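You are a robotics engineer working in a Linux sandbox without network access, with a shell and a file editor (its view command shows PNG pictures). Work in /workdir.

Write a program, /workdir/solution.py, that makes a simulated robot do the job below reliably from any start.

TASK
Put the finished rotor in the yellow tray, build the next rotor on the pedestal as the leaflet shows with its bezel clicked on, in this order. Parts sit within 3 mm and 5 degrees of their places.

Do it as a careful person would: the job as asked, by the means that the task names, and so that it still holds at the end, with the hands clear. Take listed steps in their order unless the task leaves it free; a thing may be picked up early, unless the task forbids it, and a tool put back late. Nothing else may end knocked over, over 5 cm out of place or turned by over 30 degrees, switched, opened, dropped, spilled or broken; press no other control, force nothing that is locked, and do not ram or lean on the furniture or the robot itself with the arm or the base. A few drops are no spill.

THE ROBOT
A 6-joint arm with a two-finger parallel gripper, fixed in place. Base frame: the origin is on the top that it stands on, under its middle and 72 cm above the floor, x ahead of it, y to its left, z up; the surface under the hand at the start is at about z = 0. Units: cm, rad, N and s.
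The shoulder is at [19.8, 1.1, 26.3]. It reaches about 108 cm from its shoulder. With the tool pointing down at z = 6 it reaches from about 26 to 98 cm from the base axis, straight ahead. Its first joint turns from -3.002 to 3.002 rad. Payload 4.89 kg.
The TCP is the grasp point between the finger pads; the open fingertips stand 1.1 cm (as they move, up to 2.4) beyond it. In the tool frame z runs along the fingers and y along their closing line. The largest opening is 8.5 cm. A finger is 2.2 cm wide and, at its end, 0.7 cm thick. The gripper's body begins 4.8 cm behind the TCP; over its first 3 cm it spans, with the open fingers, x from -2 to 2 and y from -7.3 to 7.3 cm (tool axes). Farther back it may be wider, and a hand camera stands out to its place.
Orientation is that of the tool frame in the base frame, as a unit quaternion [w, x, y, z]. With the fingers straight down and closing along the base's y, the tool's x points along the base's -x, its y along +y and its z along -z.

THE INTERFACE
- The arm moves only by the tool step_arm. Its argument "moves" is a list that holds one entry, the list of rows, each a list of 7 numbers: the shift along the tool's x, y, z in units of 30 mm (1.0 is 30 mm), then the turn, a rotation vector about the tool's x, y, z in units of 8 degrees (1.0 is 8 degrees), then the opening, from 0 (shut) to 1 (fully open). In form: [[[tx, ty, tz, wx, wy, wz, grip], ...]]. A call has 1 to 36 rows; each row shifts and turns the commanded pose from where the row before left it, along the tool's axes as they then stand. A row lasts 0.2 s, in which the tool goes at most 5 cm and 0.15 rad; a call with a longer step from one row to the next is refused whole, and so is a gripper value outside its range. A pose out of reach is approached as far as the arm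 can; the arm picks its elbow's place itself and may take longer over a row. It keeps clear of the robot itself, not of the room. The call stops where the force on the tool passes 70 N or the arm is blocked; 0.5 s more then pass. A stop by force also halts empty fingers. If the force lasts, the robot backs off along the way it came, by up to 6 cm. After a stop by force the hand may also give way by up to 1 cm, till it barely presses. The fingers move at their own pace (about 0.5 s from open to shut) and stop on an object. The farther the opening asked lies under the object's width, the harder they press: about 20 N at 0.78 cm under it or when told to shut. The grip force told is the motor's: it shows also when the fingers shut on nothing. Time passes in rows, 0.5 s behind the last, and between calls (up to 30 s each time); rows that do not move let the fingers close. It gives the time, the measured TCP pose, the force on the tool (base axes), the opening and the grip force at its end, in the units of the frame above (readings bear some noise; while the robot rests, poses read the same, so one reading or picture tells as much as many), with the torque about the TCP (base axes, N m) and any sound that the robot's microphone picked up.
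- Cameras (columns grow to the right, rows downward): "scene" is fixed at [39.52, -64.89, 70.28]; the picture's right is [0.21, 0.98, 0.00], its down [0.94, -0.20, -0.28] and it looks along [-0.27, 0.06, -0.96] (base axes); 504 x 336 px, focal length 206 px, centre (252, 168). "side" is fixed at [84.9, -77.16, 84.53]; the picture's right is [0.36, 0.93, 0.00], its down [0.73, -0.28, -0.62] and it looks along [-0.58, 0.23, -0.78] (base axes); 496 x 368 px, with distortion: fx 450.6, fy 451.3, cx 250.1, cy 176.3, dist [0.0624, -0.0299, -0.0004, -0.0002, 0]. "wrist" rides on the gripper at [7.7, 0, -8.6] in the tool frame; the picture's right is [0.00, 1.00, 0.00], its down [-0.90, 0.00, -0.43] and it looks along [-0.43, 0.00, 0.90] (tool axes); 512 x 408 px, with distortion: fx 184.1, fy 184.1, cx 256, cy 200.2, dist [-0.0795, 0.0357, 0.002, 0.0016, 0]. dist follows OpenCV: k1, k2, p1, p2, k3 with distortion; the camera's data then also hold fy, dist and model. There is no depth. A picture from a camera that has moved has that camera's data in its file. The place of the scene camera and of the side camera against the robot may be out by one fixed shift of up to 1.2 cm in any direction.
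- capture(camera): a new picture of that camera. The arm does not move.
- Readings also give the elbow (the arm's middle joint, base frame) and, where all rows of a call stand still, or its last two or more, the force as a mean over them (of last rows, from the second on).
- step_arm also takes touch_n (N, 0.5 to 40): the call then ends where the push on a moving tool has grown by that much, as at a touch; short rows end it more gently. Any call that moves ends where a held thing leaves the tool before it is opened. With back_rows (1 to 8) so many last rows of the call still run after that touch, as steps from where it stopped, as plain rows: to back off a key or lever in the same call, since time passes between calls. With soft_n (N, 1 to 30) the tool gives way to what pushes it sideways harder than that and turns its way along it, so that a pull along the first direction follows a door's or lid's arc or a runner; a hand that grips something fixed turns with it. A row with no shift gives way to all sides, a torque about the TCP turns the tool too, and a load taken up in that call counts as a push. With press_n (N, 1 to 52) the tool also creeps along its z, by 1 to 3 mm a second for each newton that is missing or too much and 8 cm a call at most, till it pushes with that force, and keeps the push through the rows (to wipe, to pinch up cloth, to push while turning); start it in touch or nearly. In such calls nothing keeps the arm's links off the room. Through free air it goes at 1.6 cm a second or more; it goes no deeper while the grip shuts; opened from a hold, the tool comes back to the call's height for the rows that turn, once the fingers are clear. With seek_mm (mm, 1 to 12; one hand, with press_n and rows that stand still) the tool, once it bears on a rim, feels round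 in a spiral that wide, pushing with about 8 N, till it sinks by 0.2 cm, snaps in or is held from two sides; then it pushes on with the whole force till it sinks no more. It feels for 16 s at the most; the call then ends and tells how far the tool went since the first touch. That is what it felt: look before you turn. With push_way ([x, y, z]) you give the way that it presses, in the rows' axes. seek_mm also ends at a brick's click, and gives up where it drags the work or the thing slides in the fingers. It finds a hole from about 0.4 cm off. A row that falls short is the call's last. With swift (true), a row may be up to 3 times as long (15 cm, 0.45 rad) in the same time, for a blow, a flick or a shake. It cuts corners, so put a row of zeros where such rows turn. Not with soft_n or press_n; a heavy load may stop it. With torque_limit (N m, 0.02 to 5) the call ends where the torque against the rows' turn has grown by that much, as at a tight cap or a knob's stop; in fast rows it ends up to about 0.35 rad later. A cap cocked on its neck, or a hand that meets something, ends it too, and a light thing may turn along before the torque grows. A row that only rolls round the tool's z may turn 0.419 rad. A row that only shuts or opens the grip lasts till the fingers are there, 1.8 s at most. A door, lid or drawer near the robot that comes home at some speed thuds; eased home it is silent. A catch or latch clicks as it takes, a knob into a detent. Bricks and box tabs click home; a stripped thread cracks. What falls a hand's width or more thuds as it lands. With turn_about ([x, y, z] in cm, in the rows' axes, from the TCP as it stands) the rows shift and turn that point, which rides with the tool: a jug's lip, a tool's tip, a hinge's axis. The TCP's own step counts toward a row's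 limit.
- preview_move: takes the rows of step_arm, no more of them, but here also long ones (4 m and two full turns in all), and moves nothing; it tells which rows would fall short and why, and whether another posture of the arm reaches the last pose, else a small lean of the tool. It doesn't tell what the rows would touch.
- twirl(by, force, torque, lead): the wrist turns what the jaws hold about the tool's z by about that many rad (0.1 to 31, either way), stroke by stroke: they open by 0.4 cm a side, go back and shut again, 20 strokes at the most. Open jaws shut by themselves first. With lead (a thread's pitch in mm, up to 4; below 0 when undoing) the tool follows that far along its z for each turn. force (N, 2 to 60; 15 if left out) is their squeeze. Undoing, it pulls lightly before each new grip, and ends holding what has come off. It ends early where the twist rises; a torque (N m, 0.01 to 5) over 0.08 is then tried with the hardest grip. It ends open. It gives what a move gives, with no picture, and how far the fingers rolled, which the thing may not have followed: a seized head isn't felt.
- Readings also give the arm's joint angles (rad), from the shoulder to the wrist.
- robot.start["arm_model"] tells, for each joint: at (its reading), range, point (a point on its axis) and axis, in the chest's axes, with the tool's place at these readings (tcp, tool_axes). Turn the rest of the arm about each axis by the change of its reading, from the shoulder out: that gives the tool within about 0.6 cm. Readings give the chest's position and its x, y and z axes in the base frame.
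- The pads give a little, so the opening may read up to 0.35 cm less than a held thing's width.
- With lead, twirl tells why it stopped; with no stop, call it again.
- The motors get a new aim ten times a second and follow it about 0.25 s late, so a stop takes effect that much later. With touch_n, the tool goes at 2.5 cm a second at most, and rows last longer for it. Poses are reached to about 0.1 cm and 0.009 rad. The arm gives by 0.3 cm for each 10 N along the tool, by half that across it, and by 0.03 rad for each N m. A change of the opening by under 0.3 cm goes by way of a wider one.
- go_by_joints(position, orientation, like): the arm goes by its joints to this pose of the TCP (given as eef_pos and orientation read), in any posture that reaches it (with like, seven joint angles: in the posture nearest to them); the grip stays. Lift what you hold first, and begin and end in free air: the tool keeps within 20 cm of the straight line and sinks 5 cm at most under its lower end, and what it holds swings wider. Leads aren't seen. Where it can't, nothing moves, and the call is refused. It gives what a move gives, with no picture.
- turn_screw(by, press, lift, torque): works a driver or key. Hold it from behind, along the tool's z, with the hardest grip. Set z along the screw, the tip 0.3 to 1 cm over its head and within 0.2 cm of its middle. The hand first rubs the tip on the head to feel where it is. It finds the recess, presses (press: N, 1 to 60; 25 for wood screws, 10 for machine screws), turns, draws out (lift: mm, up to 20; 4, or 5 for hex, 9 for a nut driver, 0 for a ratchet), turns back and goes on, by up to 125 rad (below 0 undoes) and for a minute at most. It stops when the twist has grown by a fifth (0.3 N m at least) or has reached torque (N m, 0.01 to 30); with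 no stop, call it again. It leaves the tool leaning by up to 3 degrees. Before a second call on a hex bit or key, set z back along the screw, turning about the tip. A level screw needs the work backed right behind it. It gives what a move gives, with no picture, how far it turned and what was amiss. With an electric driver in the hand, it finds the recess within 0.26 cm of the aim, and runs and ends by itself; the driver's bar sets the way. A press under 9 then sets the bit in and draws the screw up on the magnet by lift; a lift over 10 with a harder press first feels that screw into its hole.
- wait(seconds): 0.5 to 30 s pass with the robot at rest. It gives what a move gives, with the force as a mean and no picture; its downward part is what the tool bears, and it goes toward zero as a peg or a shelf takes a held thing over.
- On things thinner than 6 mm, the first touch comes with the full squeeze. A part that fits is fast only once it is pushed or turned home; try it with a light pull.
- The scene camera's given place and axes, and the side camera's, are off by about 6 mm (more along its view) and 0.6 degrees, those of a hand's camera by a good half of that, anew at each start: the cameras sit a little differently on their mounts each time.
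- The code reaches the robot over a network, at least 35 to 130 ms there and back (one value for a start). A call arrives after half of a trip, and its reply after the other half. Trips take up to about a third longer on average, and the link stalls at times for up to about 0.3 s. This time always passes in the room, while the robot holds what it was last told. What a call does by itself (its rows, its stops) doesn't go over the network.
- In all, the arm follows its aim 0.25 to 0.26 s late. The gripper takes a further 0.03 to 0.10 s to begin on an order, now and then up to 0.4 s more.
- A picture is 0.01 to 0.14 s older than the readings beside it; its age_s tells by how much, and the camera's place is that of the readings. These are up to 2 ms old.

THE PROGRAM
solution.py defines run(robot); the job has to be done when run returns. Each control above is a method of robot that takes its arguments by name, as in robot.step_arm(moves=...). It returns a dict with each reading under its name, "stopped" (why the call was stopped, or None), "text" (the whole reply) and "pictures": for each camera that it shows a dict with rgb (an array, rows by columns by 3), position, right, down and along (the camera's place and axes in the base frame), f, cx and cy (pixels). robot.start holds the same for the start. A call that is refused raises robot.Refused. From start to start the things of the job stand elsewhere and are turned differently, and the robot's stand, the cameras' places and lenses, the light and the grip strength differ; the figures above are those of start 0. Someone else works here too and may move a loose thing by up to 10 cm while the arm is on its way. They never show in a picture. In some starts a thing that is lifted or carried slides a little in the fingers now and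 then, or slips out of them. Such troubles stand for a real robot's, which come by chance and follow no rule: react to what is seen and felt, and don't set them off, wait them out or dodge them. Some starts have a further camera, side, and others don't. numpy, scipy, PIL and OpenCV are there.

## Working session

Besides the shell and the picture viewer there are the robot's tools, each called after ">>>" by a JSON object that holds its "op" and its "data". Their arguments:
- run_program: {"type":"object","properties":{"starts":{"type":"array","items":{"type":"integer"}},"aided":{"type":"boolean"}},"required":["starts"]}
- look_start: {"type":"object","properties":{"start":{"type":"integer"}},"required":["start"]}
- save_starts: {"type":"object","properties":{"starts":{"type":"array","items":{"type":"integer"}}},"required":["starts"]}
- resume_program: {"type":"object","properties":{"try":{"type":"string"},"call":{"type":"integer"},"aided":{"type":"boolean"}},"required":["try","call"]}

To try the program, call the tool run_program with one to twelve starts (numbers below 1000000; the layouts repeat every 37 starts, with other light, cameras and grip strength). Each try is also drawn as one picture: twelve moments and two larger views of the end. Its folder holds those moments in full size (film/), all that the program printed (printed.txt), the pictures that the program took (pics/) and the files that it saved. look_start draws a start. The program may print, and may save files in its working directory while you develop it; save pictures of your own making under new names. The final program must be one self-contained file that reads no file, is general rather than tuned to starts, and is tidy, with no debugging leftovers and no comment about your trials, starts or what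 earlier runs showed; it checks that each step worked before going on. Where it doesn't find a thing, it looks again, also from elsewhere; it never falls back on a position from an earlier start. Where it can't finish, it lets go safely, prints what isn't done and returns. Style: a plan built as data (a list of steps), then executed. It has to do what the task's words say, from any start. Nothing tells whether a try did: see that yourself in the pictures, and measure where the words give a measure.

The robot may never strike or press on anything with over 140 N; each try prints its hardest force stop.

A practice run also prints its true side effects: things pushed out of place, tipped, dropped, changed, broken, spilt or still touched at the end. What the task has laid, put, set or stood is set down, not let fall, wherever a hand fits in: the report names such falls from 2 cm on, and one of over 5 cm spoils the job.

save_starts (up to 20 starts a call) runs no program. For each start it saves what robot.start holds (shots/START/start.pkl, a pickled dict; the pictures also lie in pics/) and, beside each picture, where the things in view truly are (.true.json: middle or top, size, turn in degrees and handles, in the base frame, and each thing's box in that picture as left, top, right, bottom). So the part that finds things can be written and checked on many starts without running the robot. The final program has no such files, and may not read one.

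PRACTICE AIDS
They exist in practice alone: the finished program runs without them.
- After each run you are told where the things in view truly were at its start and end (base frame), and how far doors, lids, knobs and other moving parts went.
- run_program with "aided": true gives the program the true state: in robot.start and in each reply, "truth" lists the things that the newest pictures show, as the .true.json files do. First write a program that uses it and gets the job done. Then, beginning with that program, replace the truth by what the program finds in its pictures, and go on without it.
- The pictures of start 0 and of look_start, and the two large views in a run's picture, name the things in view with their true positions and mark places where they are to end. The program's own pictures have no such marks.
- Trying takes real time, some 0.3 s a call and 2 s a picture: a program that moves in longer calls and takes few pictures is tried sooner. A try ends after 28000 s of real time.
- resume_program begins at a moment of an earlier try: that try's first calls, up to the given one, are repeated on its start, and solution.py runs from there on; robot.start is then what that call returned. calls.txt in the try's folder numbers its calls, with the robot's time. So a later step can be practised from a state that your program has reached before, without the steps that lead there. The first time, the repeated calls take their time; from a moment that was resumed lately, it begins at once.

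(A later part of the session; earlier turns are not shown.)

View /workdir/tmp/m.png

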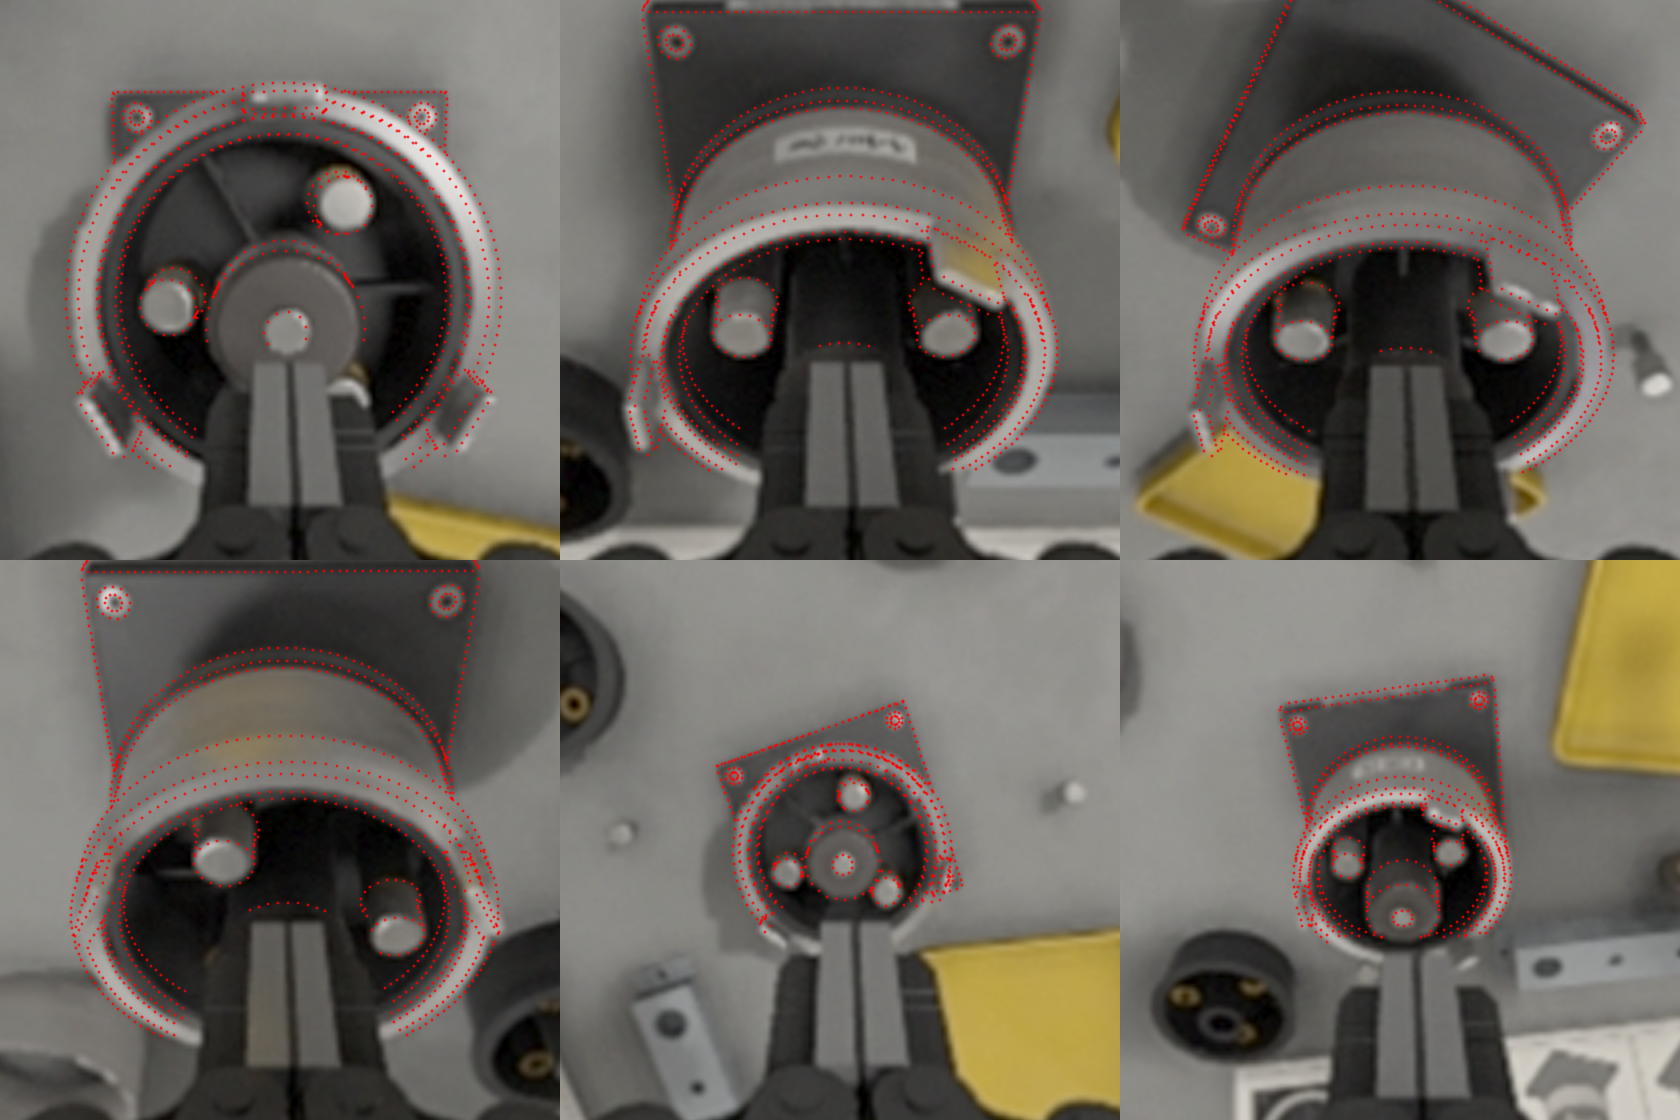

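```bash
cd /workdir; ls; wc -l src/*; cat src/a_geometry.py src/b_shapes.py
```

```text
base.py
cal0.py
dv.py
ex1.py
ex10.py
ex11.py
ex2.py
ex3.py
ex4.py
ex5.py
ex6.py
ex7.py
ex8.py
ex9.py
kin.py
lm.py
meas.py
mont.py
pics
runs
shots
solution.py
src
start0
t1.py
t2.py
tab.py
tmp
tri.py
  222 src/a_geometry.py
   35 src/b_shapes.py
  188 src/c_vision.py
   30 src/collect.py
  172 src/d_arm.py
   23 src/dev.py
   87 src/e_cell.py
  757 total
"""Put the finished rotor in the yellow tray and build the next one on the pedestal.

Every thing is described by a few solids. The same solids give the edges that are sought in
the wrist camera's pictures, tell what hides what, and are the obstacles for grasps and
paths. Lengths are in cm, angles in rad unless said otherwise; a pose is a 4 x 4 matrix.
"""
from collections import namedtuple
from itertools import product

import cv2
import numpy as np
from scipy.optimize import least_squares
from scipy.spatial.transform import Rotation


class Trouble(Exception):
    """An attempt did not work."""


# ------------------------------------------------------------------------------ geometry

DEG = np.pi / 180
UP = np.array([0.0, 0.0, 1.0])
norm = np.linalg.norm


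def pose(position=(0, 0, 0), axes=np.eye(3)):
    T = np.eye(4)
    T[:3, :3], T[:3, 3] = axes, position
    return T


def shift(x=0.0, y=0.0, z=0.0):
    return pose((x, y, z))


def turn(x=0.0, y=0.0, z=0.0):
    return pose(axes=cv2.Rodrigues(np.array([x, y, z], float))[0])


def inverse(T):
    return pose(-T[:3, 3] @ T[:3, :3], T[:3, :3].T)


def apply(T, points):
    return np.asarray(points, float) @ T[:3, :3].T + T[:3, 3]


def turn_between(A, B):
    """The rotation vector that takes pose A to pose B, in A's axes."""
    return Rotation.from_matrix(A[:3, :3].T @ B[:3, :3]).as_rotvec()


def yaw_of(T):
    return np.arctan2(T[1, 0], T[0, 0])


def tilt_of(T):
    return np.arccos(np.clip(T[2, 2], -1, 1))


def wrap(angle, period=2 * np.pi):
    return (angle + period / 2) % period - period / 2


def polar(radius, angle):
    return np.array([radius * np.cos(angle), radius * np.sin(angle), 0 * angle]).T


def grid(xs, ys, zs=(0.0,)):
    return np.stack(np.meshgrid(xs, ys, zs, indexing="ij"), -1).reshape(-1, 3).astype(float)


def span(half, step):
    return np.arange(-round(half / step), round(half / step) + 1) * step


def signed_distance(beyond):
    """The distance to a solid, from how far a point lies beyond its faces along each axis."""
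    return norm(np.maximum(beyond, 0), axis=1) + np.minimum(beyond.max(axis=1), 0)


SKIN = 0.04  # a sight line may graze a solid this deep


class Tube:
    """A cylinder along z, hollow if it has a bore. Only its top's edges show if `top_only`."""

    def __init__(self, radius, low, high, bore=0.0, at=(0, 0, 0), top_only=False):
        self.radius, self.low, self.high, self.bore = radius, low, high, bore
        self.at, self.top_only = np.array(at, float), top_only

    def placed(self, T):
        return Tube(self.radius, self.low, self.high, self.bore, apply(T, self.at), self.top_only)

    def corners(self):
        ring = self.at + polar(self.radius, np.arange(24) * 15 * DEG)
        return np.vstack([ring + self.low * UP, ring + self.high * UP])

    def distance(self, points):
        p = points - self.at
        r = np.hypot(p[:, 0], p[:, 1])
        radial = np.maximum(r - self.radius, self.bore - r if self.bore else -np.inf)
        return signed_distance(np.c_[radial, np.maximum(self.low - p[:, 2], p[:, 2] - self.high)])

    def hides(self, points, eye):
        p, d = points - self.at, eye - points + 1e-9
        ends = (np.array([[self.low + SKIN], [self.high - SKIN]]) - p[:, 2]) / d[:, 2]
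        first, last = np.clip(np.sort(ends, axis=0), 0, 1)
        p, d = p[:, :2], d[:, :2]
        nearest = np.clip(-(p * d).sum(1) / (d * d).sum(1), first, last)
        r = norm(p + np.stack([first, last, nearest])[..., None] * d, axis=2)
        return (first < last) & (r[2] < self.radius - SKIN) & (r.max(0) > self.bore + SKIN)

    def edges(self, eye, spacing):
        """Points on the rims and on the two outlines of the wall, each with its tangent."""
        found = []
        for r, z in product((self.radius, self.bore), (self.high, self.low)):
            if r and (z == self.high or not self.top_only):
                a = np.linspace(0, 2 * np.pi, max(10, int(6.3 * r / spacing)), endpoint=False)
                found.append(np.c_[polar(r, a) + z * UP, polar(1, a + np.pi / 2)])
        x, y, _ = eye - self.at
        count = int((self.high - self.low) / spacing)
        if np.hypot(x, y) > 1.2 * self.radius and count and not self.top_only:
            zs = np.linspace(self.low, self.high, count + 2)[1:-1, None]
            for side in (-1, 1):
                a = np.arctan2(y, x) + side * np.arccos(self.radius / np.hypot(x, y))
                found.append(np.c_[polar(self.radius, a) + zs * UP, np.tile(UP, (count, 1))])
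        return np.vstack(found) + np.r_[self.at, 0, 0, 0]


class Box:
    def __init__(self, low, high, frame=np.eye(4)):
        self.low, self.high, self.frame = np.minimum(low, high), np.maximum(low, high), frame
        self.inward = inverse(frame)

    def placed(self, T):
        return Box(self.low, self.high, T @ self.frame)

    def corners(self):
        return apply(self.frame, grid(*np.c_[self.low, self.high]))

    def distance(self, points):
        p = apply(self.inward, points)
        return signed_distance(np.maximum(self.low - p, p - self.high))

    def hides(self, points, eye):
        p = apply(self.inward, points)
        ends = (np.array([[self.low + SKIN], [self.high - SKIN]]) - p) / (
            apply(self.inward, eye) - p + 1e-9)
        return np.maximum(ends.min(0).max(1), 0) < np.minimum(ends.max(0).min(1), 1)

    def edges(self, eye, spacing):
        found = []
        for axis in range(3):
            count = int((self.high[axis] - self.low[axis]) / spacing)
            ranges = list(np.c_[self.low, self.high])
            ranges[axis] = np.linspace(*ranges[axis], count + 2)[1:-1]
            points = apply(self.frame, grid(*ranges))
            found.append(np.c_[points, np.tile(self.frame[:3, axis], (len(points), 1))])
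        return np.vstack(found)


class Shape:
    """Solids that make up a thing. `filler` takes up room but shows no edges worth seeking."""

    def __init__(self, solids, filler=(), period=0.0):
        self.shown, self.filler = list(solids), list(filler)
        self.solids = self.shown + self.filler
        self.period = period  # it looks the same after this turn about z; 0 if it is round
        self.corners = np.vstack([solid.corners() for solid in self.solids])
        self.centre = (self.corners.min(0) + self.corners.max(0)) / 2
        self.size = norm(self.corners - self.centre, axis=1).max()

    def distance(self, points):
        return np.min([solid.distance(points) for solid in self.solids], axis=0)

    def hides(self, points, eye):
        return np.any([solid.hides(points, eye) for solid in self.solids], axis=0)

    def edges(self, eye, spacing):
        found = np.vstack([solid.edges(eye, spacing) for solid in self.shown])
        return found[~self.hides(found[:, :3], eye)]

    def resting(self, tilt, azimuth):
        """The pose in which it touches z = 0, with its middle over the origin."""
        T = turn(z=azimuth) @ turn(y=tilt) @ shift(*-self.centre)
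        return shift(z=-apply(T, self.corners)[:, 2].min()) @ T


class Thing:
    def __init__(self, shape, T):
        self.shape, self.T = shape, T

    @property
    def middle(self):
        return apply(self.T, self.shape.centre)

    def distance(self, points, within=8.0):
        """Each point's distance from the thing, cut off at `within`."""
        found = np.full(len(points), within)
        near = norm(points - self.middle, axis=1) < self.shape.size + within
        if near.any():
            local = apply(inverse(self.T), points[near])
            found[near] = np.minimum(self.shape.distance(local), within)
        return found

    def hides(self, points, eye):
        inward = inverse(self.T)
        return self.shape.hides(apply(inward, points), apply(inward, eye))


def around(solid, count, first=0.0):
    return [solid.placed(turn(z=first + 2 * np.pi * k / count)) for k in range(count)]


def assembly(*members, period=0.0):
    """One shape from (shape, pose) pairs."""
    return Shape([solid.placed(T) for shape, T in members for solid in shape.shown],
                 [solid.placed(T) for shape, T in members for solid in shape.filler], period)


# -------------------------------------------------------------------------------- things
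# The bench frame has its origin under the pedestal's middle, x toward the leaflet and z up.

THIRD = 120 * DEG
STUD_CIRCLE = 2.87

SLEEVE = Shape([Tube(5.0, 0, 4.2, bore=4.7)])
CARRIER = Shape(
    [Tube(5.0, 3.5, 4.1, bore=4.2), Tube(4.65, 0, 0.5), Tube(1.55, 0.5, 4.8, 1.0, top_only=True)]
    + around(Tube(0.8, 0.5, 3.0, 0.45, (STUD_CIRCLE, 0, 0), top_only=True), 3),
    [Tube(4.65, 0.4, 3.6, bore=4.2)], THIRD)
STUD = Shape([Tube(0.4, 0, 1.6), Tube(0.7, 1.6, 3.0)])
HUB = Shape([Tube(0.9, 0, 2.0), Tube(1.7, 2.0, 4.0), Tube(0.45, 4.0, 4.3, top_only=True)])
BEZEL = Shape([Tube(5.35, 0, 1.05, bore=5.05), Tube(5.05, 0.75, 1.05, bore=4.6)]
              + around(Box((4.65, -0.9, 1.05), (5.0, 0.9, 2.7)), 3), period=THIRD)

SLEEVE_SEAT = shift(z=5.6)
CARRIER_SEAT = shift(z=6.3)
STUD_SEATS = [turn(z=k * THIRD) @ shift(STUD_CIRCLE, 0, 7.6) for k in range(3)]
HUB_SEAT = shift(z=9.1)
BEZEL_SEAT = turn(z=-90 * DEG) @ shift(z=9.65)

ROTOR = assembly((SLEEVE, SLEEVE_SEAT), (CARRIER, CARRIER_SEAT), (HUB, HUB_SEAT),
                 (BEZEL, BEZEL_SEAT), *[(STUD, seat) for seat in STUD_SEATS], period=THIRD)
PEDESTAL = Shape(
    [Box((-6, -6, 0), (6, 6, 1.25)), Tube(5.2, 4.8, 5.6), Tube(4.68, 5.6, 6.3)]
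    + around(Tube(0.5, 1.2, 1.36, 0.25, (5.115, 5.115, 0), top_only=True), 4)
    + around(Tube(0.5, 6.2, 6.32, 0.25, (2.51, 2.51, 0), top_only=True), 4),
    [Tube(3.4, 1.2, 4.8)], 90 * DEG)
TRAY = Shape(around(Box((7.6, -8, 0), (8, 8, 2)), 4), [Box((-8, -8, 0), (8, 8, 0.4))], 90 * DEG)
RACK = Shape([Box((-2, -9.5, 0), (2, 9.5, 2.6))], period=np.pi)
LEAN = turn(y=27 * DEG)
LEAFLET = Shape([Box((0, -21, 0), (0.3, 21, 29.7), LEAN)], period=2 * np.pi)
```

```bash
cd /workdir; cat src/c_vision.py
```

```text
# -------------------------------------------------------------------------------- vision

CAMERA = pose((7.7, 0, -8.6), np.array([[0, 1, 0], [-0.9031, 0, -0.4294], [-0.4294, 0, 0.9031]]).T)


MOUNT_SLACK = np.array([0.5, 0.5, 0.5, 0.01, 0.01, 0.01])


def nudged(T, x):
    """Pose T after a small shift x[:3] and turn x[3:] in its own axes."""
    return T @ shift(*x[:3]) @ turn(*x[3:])


def sample(image, pixels):
    """The image at these (column, row) places; zero outside it."""
    flat = pixels.reshape(-1, pixels.shape[-2], 2).astype(np.float32)
    values = cv2.remap(image, flat, None, cv2.INTER_LINEAR)
    return values.reshape(pixels.shape[:-1] + image.shape[2:])


class View:
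    """An undistorted picture with its camera.

    `mount` holds the camera's error of place; all wrist views share one such array.
    `hand` is what of the gripper and its load is in the way.
    """

    def __init__(self, picture, mount=np.zeros(6), hand=()):
        u, _, vt = np.linalg.svd(np.array([picture[k] for k in ("right", "down", "along")]).T)
        self.given, self.mount, self.hand = pose(picture["position"], u @ vt), mount, list(hand)
        self.focal = np.array([picture["f"], picture.get("fy", picture["f"])])
        self.centre = np.array([picture["cx"], picture["cy"]])
        K = np.vstack([np.c_[np.diag(self.focal), self.centre], UP])
        rgb = np.ascontiguousarray(picture["rgb"])
        maps = cv2.initUndistortRectifyMap(K, np.array(picture.get("dist", [0] * 5), float), None,
                                           K, rgb.shape[1::-1], cv2.CV_32FC1)
        self.rgb = cv2.remap(rgb, *maps, cv2.INTER_CUBIC, borderMode=cv2.BORDER_REPLICATE)
        light = cv2.GaussianBlur(np.log(self.rgb.astype(np.float32) + 25), (0, 0), 0.6)
        gx, gy = cv2.Scharr(light, -1, 1, 0) / 32, cv2.Scharr(light, -1, 0, 1) / 32
        self.slopes = np.dstack([(a * b).mean(2) for a, b in ((gx, gx), (gx, gy), (gy, gy))])
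        self.grain = 4 * np.median(self.slopes[..., 0] + self.slopes[..., 2]) + 0.015 ** 2

    @property
    def T(self):
        return nudged(self.given, self.mount)

    def pixels(self, local):
        return local[..., :2] / np.maximum(local[..., 2:], 0.5) * self.focal + self.centre

    def project(self, points):
        return self.pixels(apply(inverse(self.T), points))

    def ground(self, pixels, height):
        """Where the sight lines through these pixels come down to this height."""
        rays = np.c_[(pixels - self.centre) / self.focal, np.ones(len(pixels))] @ self.T[:3, :3].T
        return self.T[:3, 3] + rays * (height - self.T[2, 3]) / np.minimum(rays[:, 2:], -0.05)

    def outline(self, shape, T, gap, others=()):
        """The thing's edge points that show, about `gap` pixels apart, with their normals."""
        eye = self.T[:3, 3]
        spacing = gap * norm(apply(T, shape.centre) - eye) / self.focal[0]
        edges = shape.edges(apply(inverse(T), eye), spacing)
        for other in others:
            edges = edges[~other.hides(apply(T, edges[:, :3]), eye)]
        ends = self.project(apply(T, [edges[:, :3], edges[:, :3] + 0.01 * edges[:, 3:]]))
        along = ends[1] - ends[0]
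        return edges[:, :3], along[:, ::-1] * (1, -1) / (norm(along, axis=1, keepdims=True) + 1e-9)

    def directions(self, blur=0.0, claimed=()):
        """Per pixel the edge's doubled direction and whether the pixel is free to be used."""
        free = np.ones(self.rgb.shape[:2], np.uint8)
        for thing in [*self.hand, *claimed]:
            for solid in thing.shape.solids:
                hull = cv2.convexHull(self.project(apply(thing.T, solid.corners())).astype(np.int32))
                cv2.fillConvexPoly(free, hull, 0)
        free = cv2.erode(free, np.ones((3, 3), np.uint8)).astype(np.float32)
        xx, xy, yy = np.moveaxis(self.slopes, 2, 0)
        field = np.dstack([xx - yy, 2 * xy]) * (free / (xx + yy + self.grain))[..., None]
        return np.dstack([cv2.GaussianBlur(field, (0, 0), blur) if blur else field, free])


def agreement(field, pixels, normals):
    """How well edges at these pixels run along the picture's, and how many could be seen."""
    values = sample(field, pixels)
    x, y = normals.T
    return (values[..., 0] * (x * x - y * y) + values[..., 1] * 2 * x * y).mean(-1), \
        values[..., 2].mean(-1)


def scan(shape, views, attitudes, places, blur=0.0, claimed=(), others=(), tile=6.0):
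    """The score, 0 to 1, of the shape at each attitude (rows) shifted to each place (columns)."""
    tiles = np.unique((places - places.min(0)) // tile, axis=0, return_inverse=True)[1].ravel()
    agreed, seen = np.zeros((2, len(attitudes), len(places)))
    for view in views:
        field, inward = view.directions(blur, claimed), inverse(view.T)
        for members in (np.flatnonzero(tiles == k) for k in range(tiles.max() + 1)):
            middle = places[members].mean(0)
            offsets = ((places[members] - middle) @ inward[:3, :3].T)[:, None].astype(np.float32)
            for row, attitude in enumerate(attitudes):
                T = shift(*middle) @ attitude
                local = apply(inward @ T, shape.centre)
                if norm(local[:2]) > 1.8 * local[2] + shape.size:
                    continue
                points, normals = view.outline(shape, T, 1.5 + 0.5 * shape.size, others)
                if len(points):
                    pixels = view.pixels(apply(inward @ T, points).astype(np.float32) + offsets)
                    weight = min(1.0, 30 / norm(local)) ** 2
                    score, share = agreement(field, pixels, normals)
                    agreed[row, members] += weight * score
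                    seen[row, members] += weight * share
    return agreed / (seen + 0.3)


def best_pose(shape, views, attitudes, places, **options):
    scores = scan(shape, views, attitudes, places, **options)
    row, column = np.unravel_index(scores.argmax(), scores.shape)
    return shift(*places[column]) @ attitudes[row]


def score(shape, views, T, others=()):
    return scan(shape, views, [T], np.zeros((1, 3)), others=others)[0, 0]


def match_edges(view, shape, T, reach, others):
    """Edge points of the shape, their normals, the picture's edge near each, and its weight."""
    points, normals = view.outline(shape, T, 2.0, [*view.hand, *others])
    if not len(points):
        return points, normals, normals, np.zeros(0)
    pixels = view.project(apply(T, points))
    steps = span(2 * reach + 0.5, 0.25)
    xx, xy, yy = np.moveaxis(
        sample(view.slopes, pixels[:, None] + steps[:, None] * normals[:, None]), 2, 0)
    x, y = normals.T[..., None]
    across = np.maximum(xx * x * x + 2 * xy * x * y + yy * y * y, 0)
    sure = np.maximum(2 * across - xx - yy, 0) / (xx + yy + view.grain)
    peak = (across >= np.roll(across, 1, 1)) & (across > np.roll(across, -1, 1))
    peak[:, [0, -1]] = False
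    merit = peak * sure * np.exp(-0.5 * (steps / reach) ** 2)
    rows, best = np.arange(len(points)), merit.argmax(1)
    near = np.clip(best[:, None] + np.arange(-4, 5), 0, len(steps) - 1)
    mass = np.maximum(across[rows[:, None], near] - 0.6 * across[rows, best, None], 0) + 1e-12
    offset = (mass * steps[near]).sum(1) / mass.sum(1)
    return points, normals, pixels + offset[:, None] * normals, merit[rows, best]


def adjust(views, matches, T, slack, mount_slack=None):
    """The pose that best explains the matched edges; also trims the camera's mount if asked.

    `slack` tells how far each of the pose's six numbers is expected to be off.
    """
    mount = views[0].mount

    def misfit(x):
        camera = mount if mount_slack is None else mount + x[6:] * mount_slack
        thing = nudged(T, x[:6] * slack)
        errors = [x]
        for view, (points, normals, pixels, weights) in zip(views, matches):
            seen = view.pixels(apply(inverse(nudged(view.given, camera)) @ thing, points))
            errors.append(((seen - pixels) * normals).sum(1) * np.sqrt(weights))
        return np.concatenate(errors)

    x = least_squares(misfit, np.zeros(6 if mount_slack is None else 12), loss="soft_l1",
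                      f_scale=0.5, max_nfev=12).x
    if mount_slack is not None:
        mount += x[6:] * mount_slack
    return nudged(T, x[:6] * slack)


def fit(shape, views, T, slack, others=(), mount_slack=None, reaches=(2.0, 1.3, 0.9, 0.7)):
    """Refine a pose that is right to within a few pixels."""
    for reach in reaches:
        matches = [match_edges(view, shape, T, reach, others) for view in views]
        T = adjust(views, matches, T, np.array(slack), mount_slack)
    return T


def trim_mount(shape, views, T, slack):
    """Find the camera's error of place from views of one thing, however far each is off."""
    shifts = grid(span(14, 1), span(14, 1))[:, None, :2]
    matches = []
    for view in views:
        points, normals = view.outline(shape, T, 3.0, view.hand)
        pixels = view.project(apply(T, points)) + shifts
        best = agreement(view.directions(0.7), pixels, normals)[0].argmax()
        matches.append((points, normals, pixels[best], np.ones(len(points))))
    return adjust(views, matches, T, np.array(slack), MOUNT_SLACK)
```

```bash
cd /workdir; cat src/d_arm.py src/e_cell.py
```

```text
# --------------------------------------------------------------------------------- robot

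SHOULDER = np.array([6.0, 0.0, 26.3])
UPPER_ARM, FOREARM, SIDE, WRIST, HAND = 42.5, 39.2, 13.4, 10.0, 24.2
# Within these joint angles the arm has its elbow up and stays off its own post.
LOWEST = np.array([-1.86, -1.0, 0.22, -0.4, 0.5, -3.0])
HIGHEST = np.array([2.7, 1.9, 2.65, 3.9, 2.64, 3.0])
FULL_OPENING = 8.52
DOWN = pose(axes=np.diag([-1.0, 1.0, -1.0]))
ROBOT_BASE = Thing(Shape([Box((-17, -22, 0), (17, 15, 11)), Tube(11, 0, 36, at=(6, 0, 0))]), pose())


def joints_for(T):
    """The joint angles that bring the tool to this pose, or None."""
    x, y, z = T[:3, :3].T
    centre = T[:3, 3] - HAND * z - SHOULDER
    if norm(centre[:2]) < SIDE + 12:
        return None
    q1 = np.arctan2(centre[1], centre[0]) - np.arcsin(SIDE / norm(centre[:2]))
    ahead, left = polar(1, q1), polar(1, q1 + np.pi / 2)
    link = np.cross(z, left)
    link /= norm(link) + 1e-9
    out, up = (centre - WRIST * link) @ ahead, (centre - WRIST * link)[2]
    bend = (out ** 2 + up ** 2 - UPPER_ARM ** 2 - FOREARM ** 2) / (2 * UPPER_ARM * FOREARM)
    q3 = np.arccos(np.clip(bend, -1, 1))
    q2 = np.arctan2(out, up) - np.arctan2(FOREARM * np.sin(q3), UPPER_ARM + FOREARM * bend)
    q = np.array([q1, q2, q3, q2 + q3 - np.arctan2(-link[2], link @ ahead),
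                  np.arccos(np.clip(z @ left, -1, 1)), np.arctan2(y @ link, -x @ link)])
    return q if np.all((LOWEST < q) & (q < HIGHEST)) else None


def posture(q):
    """The tool's pose at these joint angles, and points along the arm from the elbow on."""
    ahead, left = polar(1, q[0]), polar(1, q[0] + np.pi / 2)
    upper, fore, link = (np.sin(a) * ahead + np.cos(a) * UP
                         for a in (q[1], q[1] + q[2], q[1] + q[2] - q[3] + np.pi / 2))
    z = np.cos(q[4]) * left + np.sin(q[4]) * np.cross(left, link)
    x = -np.cos(q[5]) * link - np.sin(q[5]) * np.cross(z, link)
    chain = np.cumsum([SHOULDER + UPPER_ARM * upper, FOREARM * fore, SIDE * left, WRIST * link], 0)
    points = np.vstack([np.linspace(a, b, n) for a, b, n in zip(chain, chain[1:], (8, 3, 3))])
    return pose(chain[-1] + HAND * z, np.array([x, np.cross(z, x), z]).T), points


def fingertip(opening):
    """How far the fingertips stand beyond the TCP."""
    return np.interp(opening, [0, 0.8, 2.1, 3.8, 6.0, 8.5], [2.37, 2.41, 2.41, 2.27, 1.87, 1.08])


def hand_balls(opening):
    """Balls (x, y, z, radius) in the tool frame that cover the hand."""
    inside, tip = opening / 2, fingertip(opening)
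    finger = [(np.linspace(-1.1, 1.1, 5), inside + np.array([0, 0.35, 0.7]), [tip], 0),
              ([-1.1, 0, 1.1], [inside, inside + 0.7], tip - np.array([0.7, 1.5, 2.5, 3.6]), 0),
              ([-0.75, 0, 0.75], [inside + 1.35], tip - np.array([0.65, 1.5, 2.5, 3.6]), 0),
              ([-0.6, 0.6], [inside + 0.9, inside + 2.4], [tip - 5.0], 0.9),
              ([0], [inside / 2 + 4.5], [tip / 2 - 6.2], 1.2), ([0], [6.2], [-7.0, -8.8], 1.2),
              ([0], [0, 2.2], [-7.0], 2.1), ([0], [0.5], [-11, -14, -17, -20], 4.0),
              ([8.2], [0], [-10.5], 2.3), ([-4.3], [0], [-10.5], 2.4)]
    half = np.vstack([np.c_[grid(xs, ys, zs), np.full(len(xs) * len(ys) * len(zs), radius)]
                      for xs, ys, zs, radius in finger])
    return np.vstack([half, half * (1, -1, 1, 1)])


def hand_shape(opening):
    """What of the gripper stands in the wrist camera's view."""
    inside, tip = opening / 2, fingertip(opening)
    return Shape([Box((-1.2, side * (inside - 0.08), -6), (1.2, side * (inside + 1.45), tip + 0.1))
                  for side in (-1, 1)] + [Box((-9, -30, -9), (1.9, 30, tip - 4.0))])


def gaps(balls, tools, things, within=8.0):
    """For each tool pose, the least distance from the balls to the things."""
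    points = np.vstack([apply(T, balls[:, :3]) for T in tools])
    found = np.min([thing.distance(points, within) for thing in things], axis=0)
    return (found.reshape(len(tools), -1) - balls[:, 3]).min(1)


class Arm:
    """Moves the tool and takes the wrist camera's pictures."""

    ROW_SHIFT, ROW_TURN = 3.0, 8 * DEG

    def __init__(self, robot):
        self.robot = robot
        self.mount = np.zeros(6)
        self.load = None  # the held thing, posed in the tool frame
        self.note(robot.start)
        self.grip = min(1.0, self.opening / FULL_OPENING)

    def note(self, reply):
        w, *xyz = reply["orientation"]
        self.T = pose(reply["eef_pos"], Rotation.from_quat([*xyz, w]).as_matrix())
        self.q = np.delete(reply["joint angles"], 2)
        self.opening, self.reply = reply["opening"], reply

    def rows(self, poses, step, twist):
        """Rows for straight moves through these poses."""
        rows, now = [], self.T
        for goal in poses:
            way, spin = goal[:3, 3] - now[:3, 3], turn_between(now, goal)
            count = int(max(norm(way) / step, norm(spin) / twist)) + 1
            for k in range(count):
                axes = (now @ turn(*spin * k / count))[:3, :3]
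                rows.append([*way @ axes / count / self.ROW_SHIFT, *spin / count / self.ROW_TURN,
                             self.grip])
            now = goal
        return np.array(rows).tolist()

    def send(self, rows, **options):
        """Run the rows; tell whether they all ran."""
        for first in range(0, len(rows), 36):
            self.note(self.robot.step_arm(moves=[rows[first:first + 36]], **options))
            if self.reply["stopped"] or "out of reach" in self.reply["text"]:
                return False
        return True

    def rest(self, count):
        return [[0.0] * 6 + [float(self.grip)]] * count

    def line(self, *poses, step=2.0, twist=0.12, **options):
        return self.send(self.rows(poses, step, twist), **options)

    def follow(self, path):
        """Go through these joint angles and come to rest."""
        return self.send(self.rows([posture(q)[0] for q in path], 4.5, 0.145) + self.rest(1))

    def settle(self, goal, within=0.05):
        """Come to a pose nearby as exactly as the arm can."""
        for share in (1.0, 0.7, 0.6, 0.6, 0.5, 0.5):
            error = np.r_[apply(inverse(self.T), goal[:3, 3]), turn_between(self.T, goal)]
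            if norm((goal - self.T)[:3, 3] * (1, 1, 0.4)) + 3 * norm(error[3:]) < within + 0.015:
                break
            self.line(nudged(self.T, share * error))

    def set_opening(self, opening):
        self.grip = float(np.clip(opening / FULL_OPENING, 0, 1))
        self.send(self.rest(1))

    def capture(self, with_load=True):
        reply = self.robot.capture(camera="wrist")
        hand = [Thing(hand_shape(self.opening), self.T)]
        if self.load and with_load:
            hand.append(Thing(self.load.shape, self.T @ self.load.T))
        return View(reply["pictures"]["wrist"], self.mount, hand)


def joint_path(*corners):
    """Closely spaced joint angles along the straight lines between these."""
    path = []
    for a, b in zip(corners, corners[1:]):
        A, B = posture(a)[0], posture(b)[0]
        count = int(max(np.abs(b - a).max() / 0.11, norm((B - A)[:3, 3]) / 3.2)) + 1
        path += list(np.linspace(a, b, count + 1)[1:])
    return path


def raised(T, height):
    """Joint angles with the tool lifted to this height, drawn in as far as reach demands."""
    inward = (SHOULDER - T[:3, 3]) * (1, 1, 0)
    for pull in range(0, 30, 2):
        q = joints_for(shift(*inward / norm(inward) * pull + UP * max(0, height - T[2, 3])) @ T)
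        if q is not None:
            return q
    return None


def viewpoint(target, distance, heading, slope):
    """The tool pose whose camera looks at the target, toward `heading` and down by `slope`."""
    T = turn(z=heading) @ turn(y=slope + np.arcsin(0.4294) - np.pi / 2) @ DOWN
    return shift(*target - apply(T @ CAMERA, distance * UP)) @ T


# ------------------------------------------------------------------------- the work cell

TABLE = Thing(Shape([Box((-200, -200, -50), (200, 200, 0))]), pose())
OVER_PARTS = Thing(TABLE.shape, shift(z=4.8))
OVER_LEAFLET = Thing(TABLE.shape, shift(z=26.5))
# In the leaflet's frame: its slope, on along the next station's leaflet, and the wall behind.
BACKDROP = Shape([Box((0, -90, 0), (12, 21, 29.7), LEAN), Box((18, -150, 0), (60, 150, 150))])
NEXT_STATION = Shape([Box((-12, -90, 0), (25, -38, 11))])
# From a start with the elbow under the hand, these joint angles lead to the usual posture.
UNFOLDING = [(2.5, -1.45, 1.51, 0.06, 1.57, -1.57), (2.5, -1.2, 1.0, 1.37, 1.57, -1.57),
             (2.5, -1.2, 1.0, 1.37, 2.4, -1.57), (2.5, -0.75, 1.0, 1.82, 2.4, -1.57),
             (2.5, -0.2, 1.0, 2.37, 2.4, -1.57), (2.5, 0.0, 1.0, 2.57, 2.4, -1.57),
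             (1.8, 0.0, 1.3, 2.0, 1.57, -1.57), (1.0, 0.0, 1.3, 1.3, 1.57, -1.0)]


class Cell:
    """What is known of the bench, and safe travel over it."""

    def __init__(self, robot):
        self.robot, self.arm = robot, Arm(robot)
        self.bench = None
        self.room = [ROBOT_BASE, OVER_LEAFLET]
        self.things = {}

    def obstacles(self, *but):
        return self.room + [thing for name, thing in self.things.items() if name not in but]

    def clearance(self, path):
        """The gap that the arm, the hand and its load keep in free travel, per posture."""
        balls, load = hand_balls(self.arm.opening), self.arm.load
        if load:
            balls = np.vstack([balls, np.pad(apply(load.T, load.shape.corners), ((0, 0), (0, 1)))])
        tools, links = zip(*map(posture, path))
        things = [OVER_PARTS, *self.obstacles()]
        arm = np.min([thing.distance(np.vstack(links), 12.0) for thing in things], axis=0) - 5.5
        return np.minimum(gaps(balls, tools, things), arm.reshape(len(path), -1).min(1))

    def route(self, goal):
        """A joint path to the goal that keeps its distance from everything, or None."""
        start = self.arm.q
        ends = [posture(q)[0] for q in (start, goal)]
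        end_gaps = self.clearance([start, goal])
        for height in (0, 12, 17, 22, 27, 34, 42):
            vias = [raised(T, height) if T[2, 3] < height - 1 else q
                    for T, q in zip(ends, (start, goal))]
            if any(via is None for via in vias):
                continue
            path = joint_path(start, *vias, goal)
            points = np.array([posture(q)[0][:3, 3] for q in path])
            need = np.min([gap - 0.5 + 0.2 * norm(points - T[:3, 3], axis=1)
                           for gap, T in zip(end_gaps, ends)], axis=0)
            if np.all(self.clearance(path) >= np.minimum(need, 2.5)):
                return path
        return None

    def travel(self, goal):
        """Go to this tool pose; tell whether the tool got there."""
        q = joints_for(goal)
        path = None if q is None else self.route(q)
        return path is not None and self.arm.follow(path)

    def look(self, target, distance, heading, slope=70 * DEG):
        """A view of the target from about there, as far as the arm and the room allow."""
        changes = product((0, 5, 10, 16), span(180, 20), (0, -10, 10, -20, -30, -40))
        for farther, aside, steeper in sorted(
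                changes, key=lambda c: c[0] / 5 + abs(c[1]) / 35 + abs(c[2]) / 14):
            T = viewpoint(target, distance + farther, heading + aside * DEG, slope + steeper * DEG)
            q = joints_for(T)
            if q is not None and self.clearance([q])[0] > 2.5 and self.travel(T):
                return self.arm.capture()
        raise Trouble("no place to look from")

    def rise(self):
        """Bring the arm to its usual posture, with the hand above everything on the bench."""
        arm = self.arm
        if arm.q[1] < LOWEST[1]:
            arm.follow(joint_path(arm.q, *np.array(UNFOLDING[:4])))
            T = posture(UNFOLDING[4])[0]
            arm.note(self.robot.go_by_joints(
                position=T[:3, 3].tolist(),
                orientation=np.roll(Rotation.from_matrix(T[:3, :3]).as_quat(), 1).tolist(),
                like=np.insert(UNFOLDING[4], 2, 0.0).tolist()))
            arm.follow(joint_path(arm.q, *np.array(UNFOLDING[5:])))
        elif arm.T[2, 3] < 34:
            arm.line(shift(z=34 - arm.T[2, 3]) @ arm.T)
```

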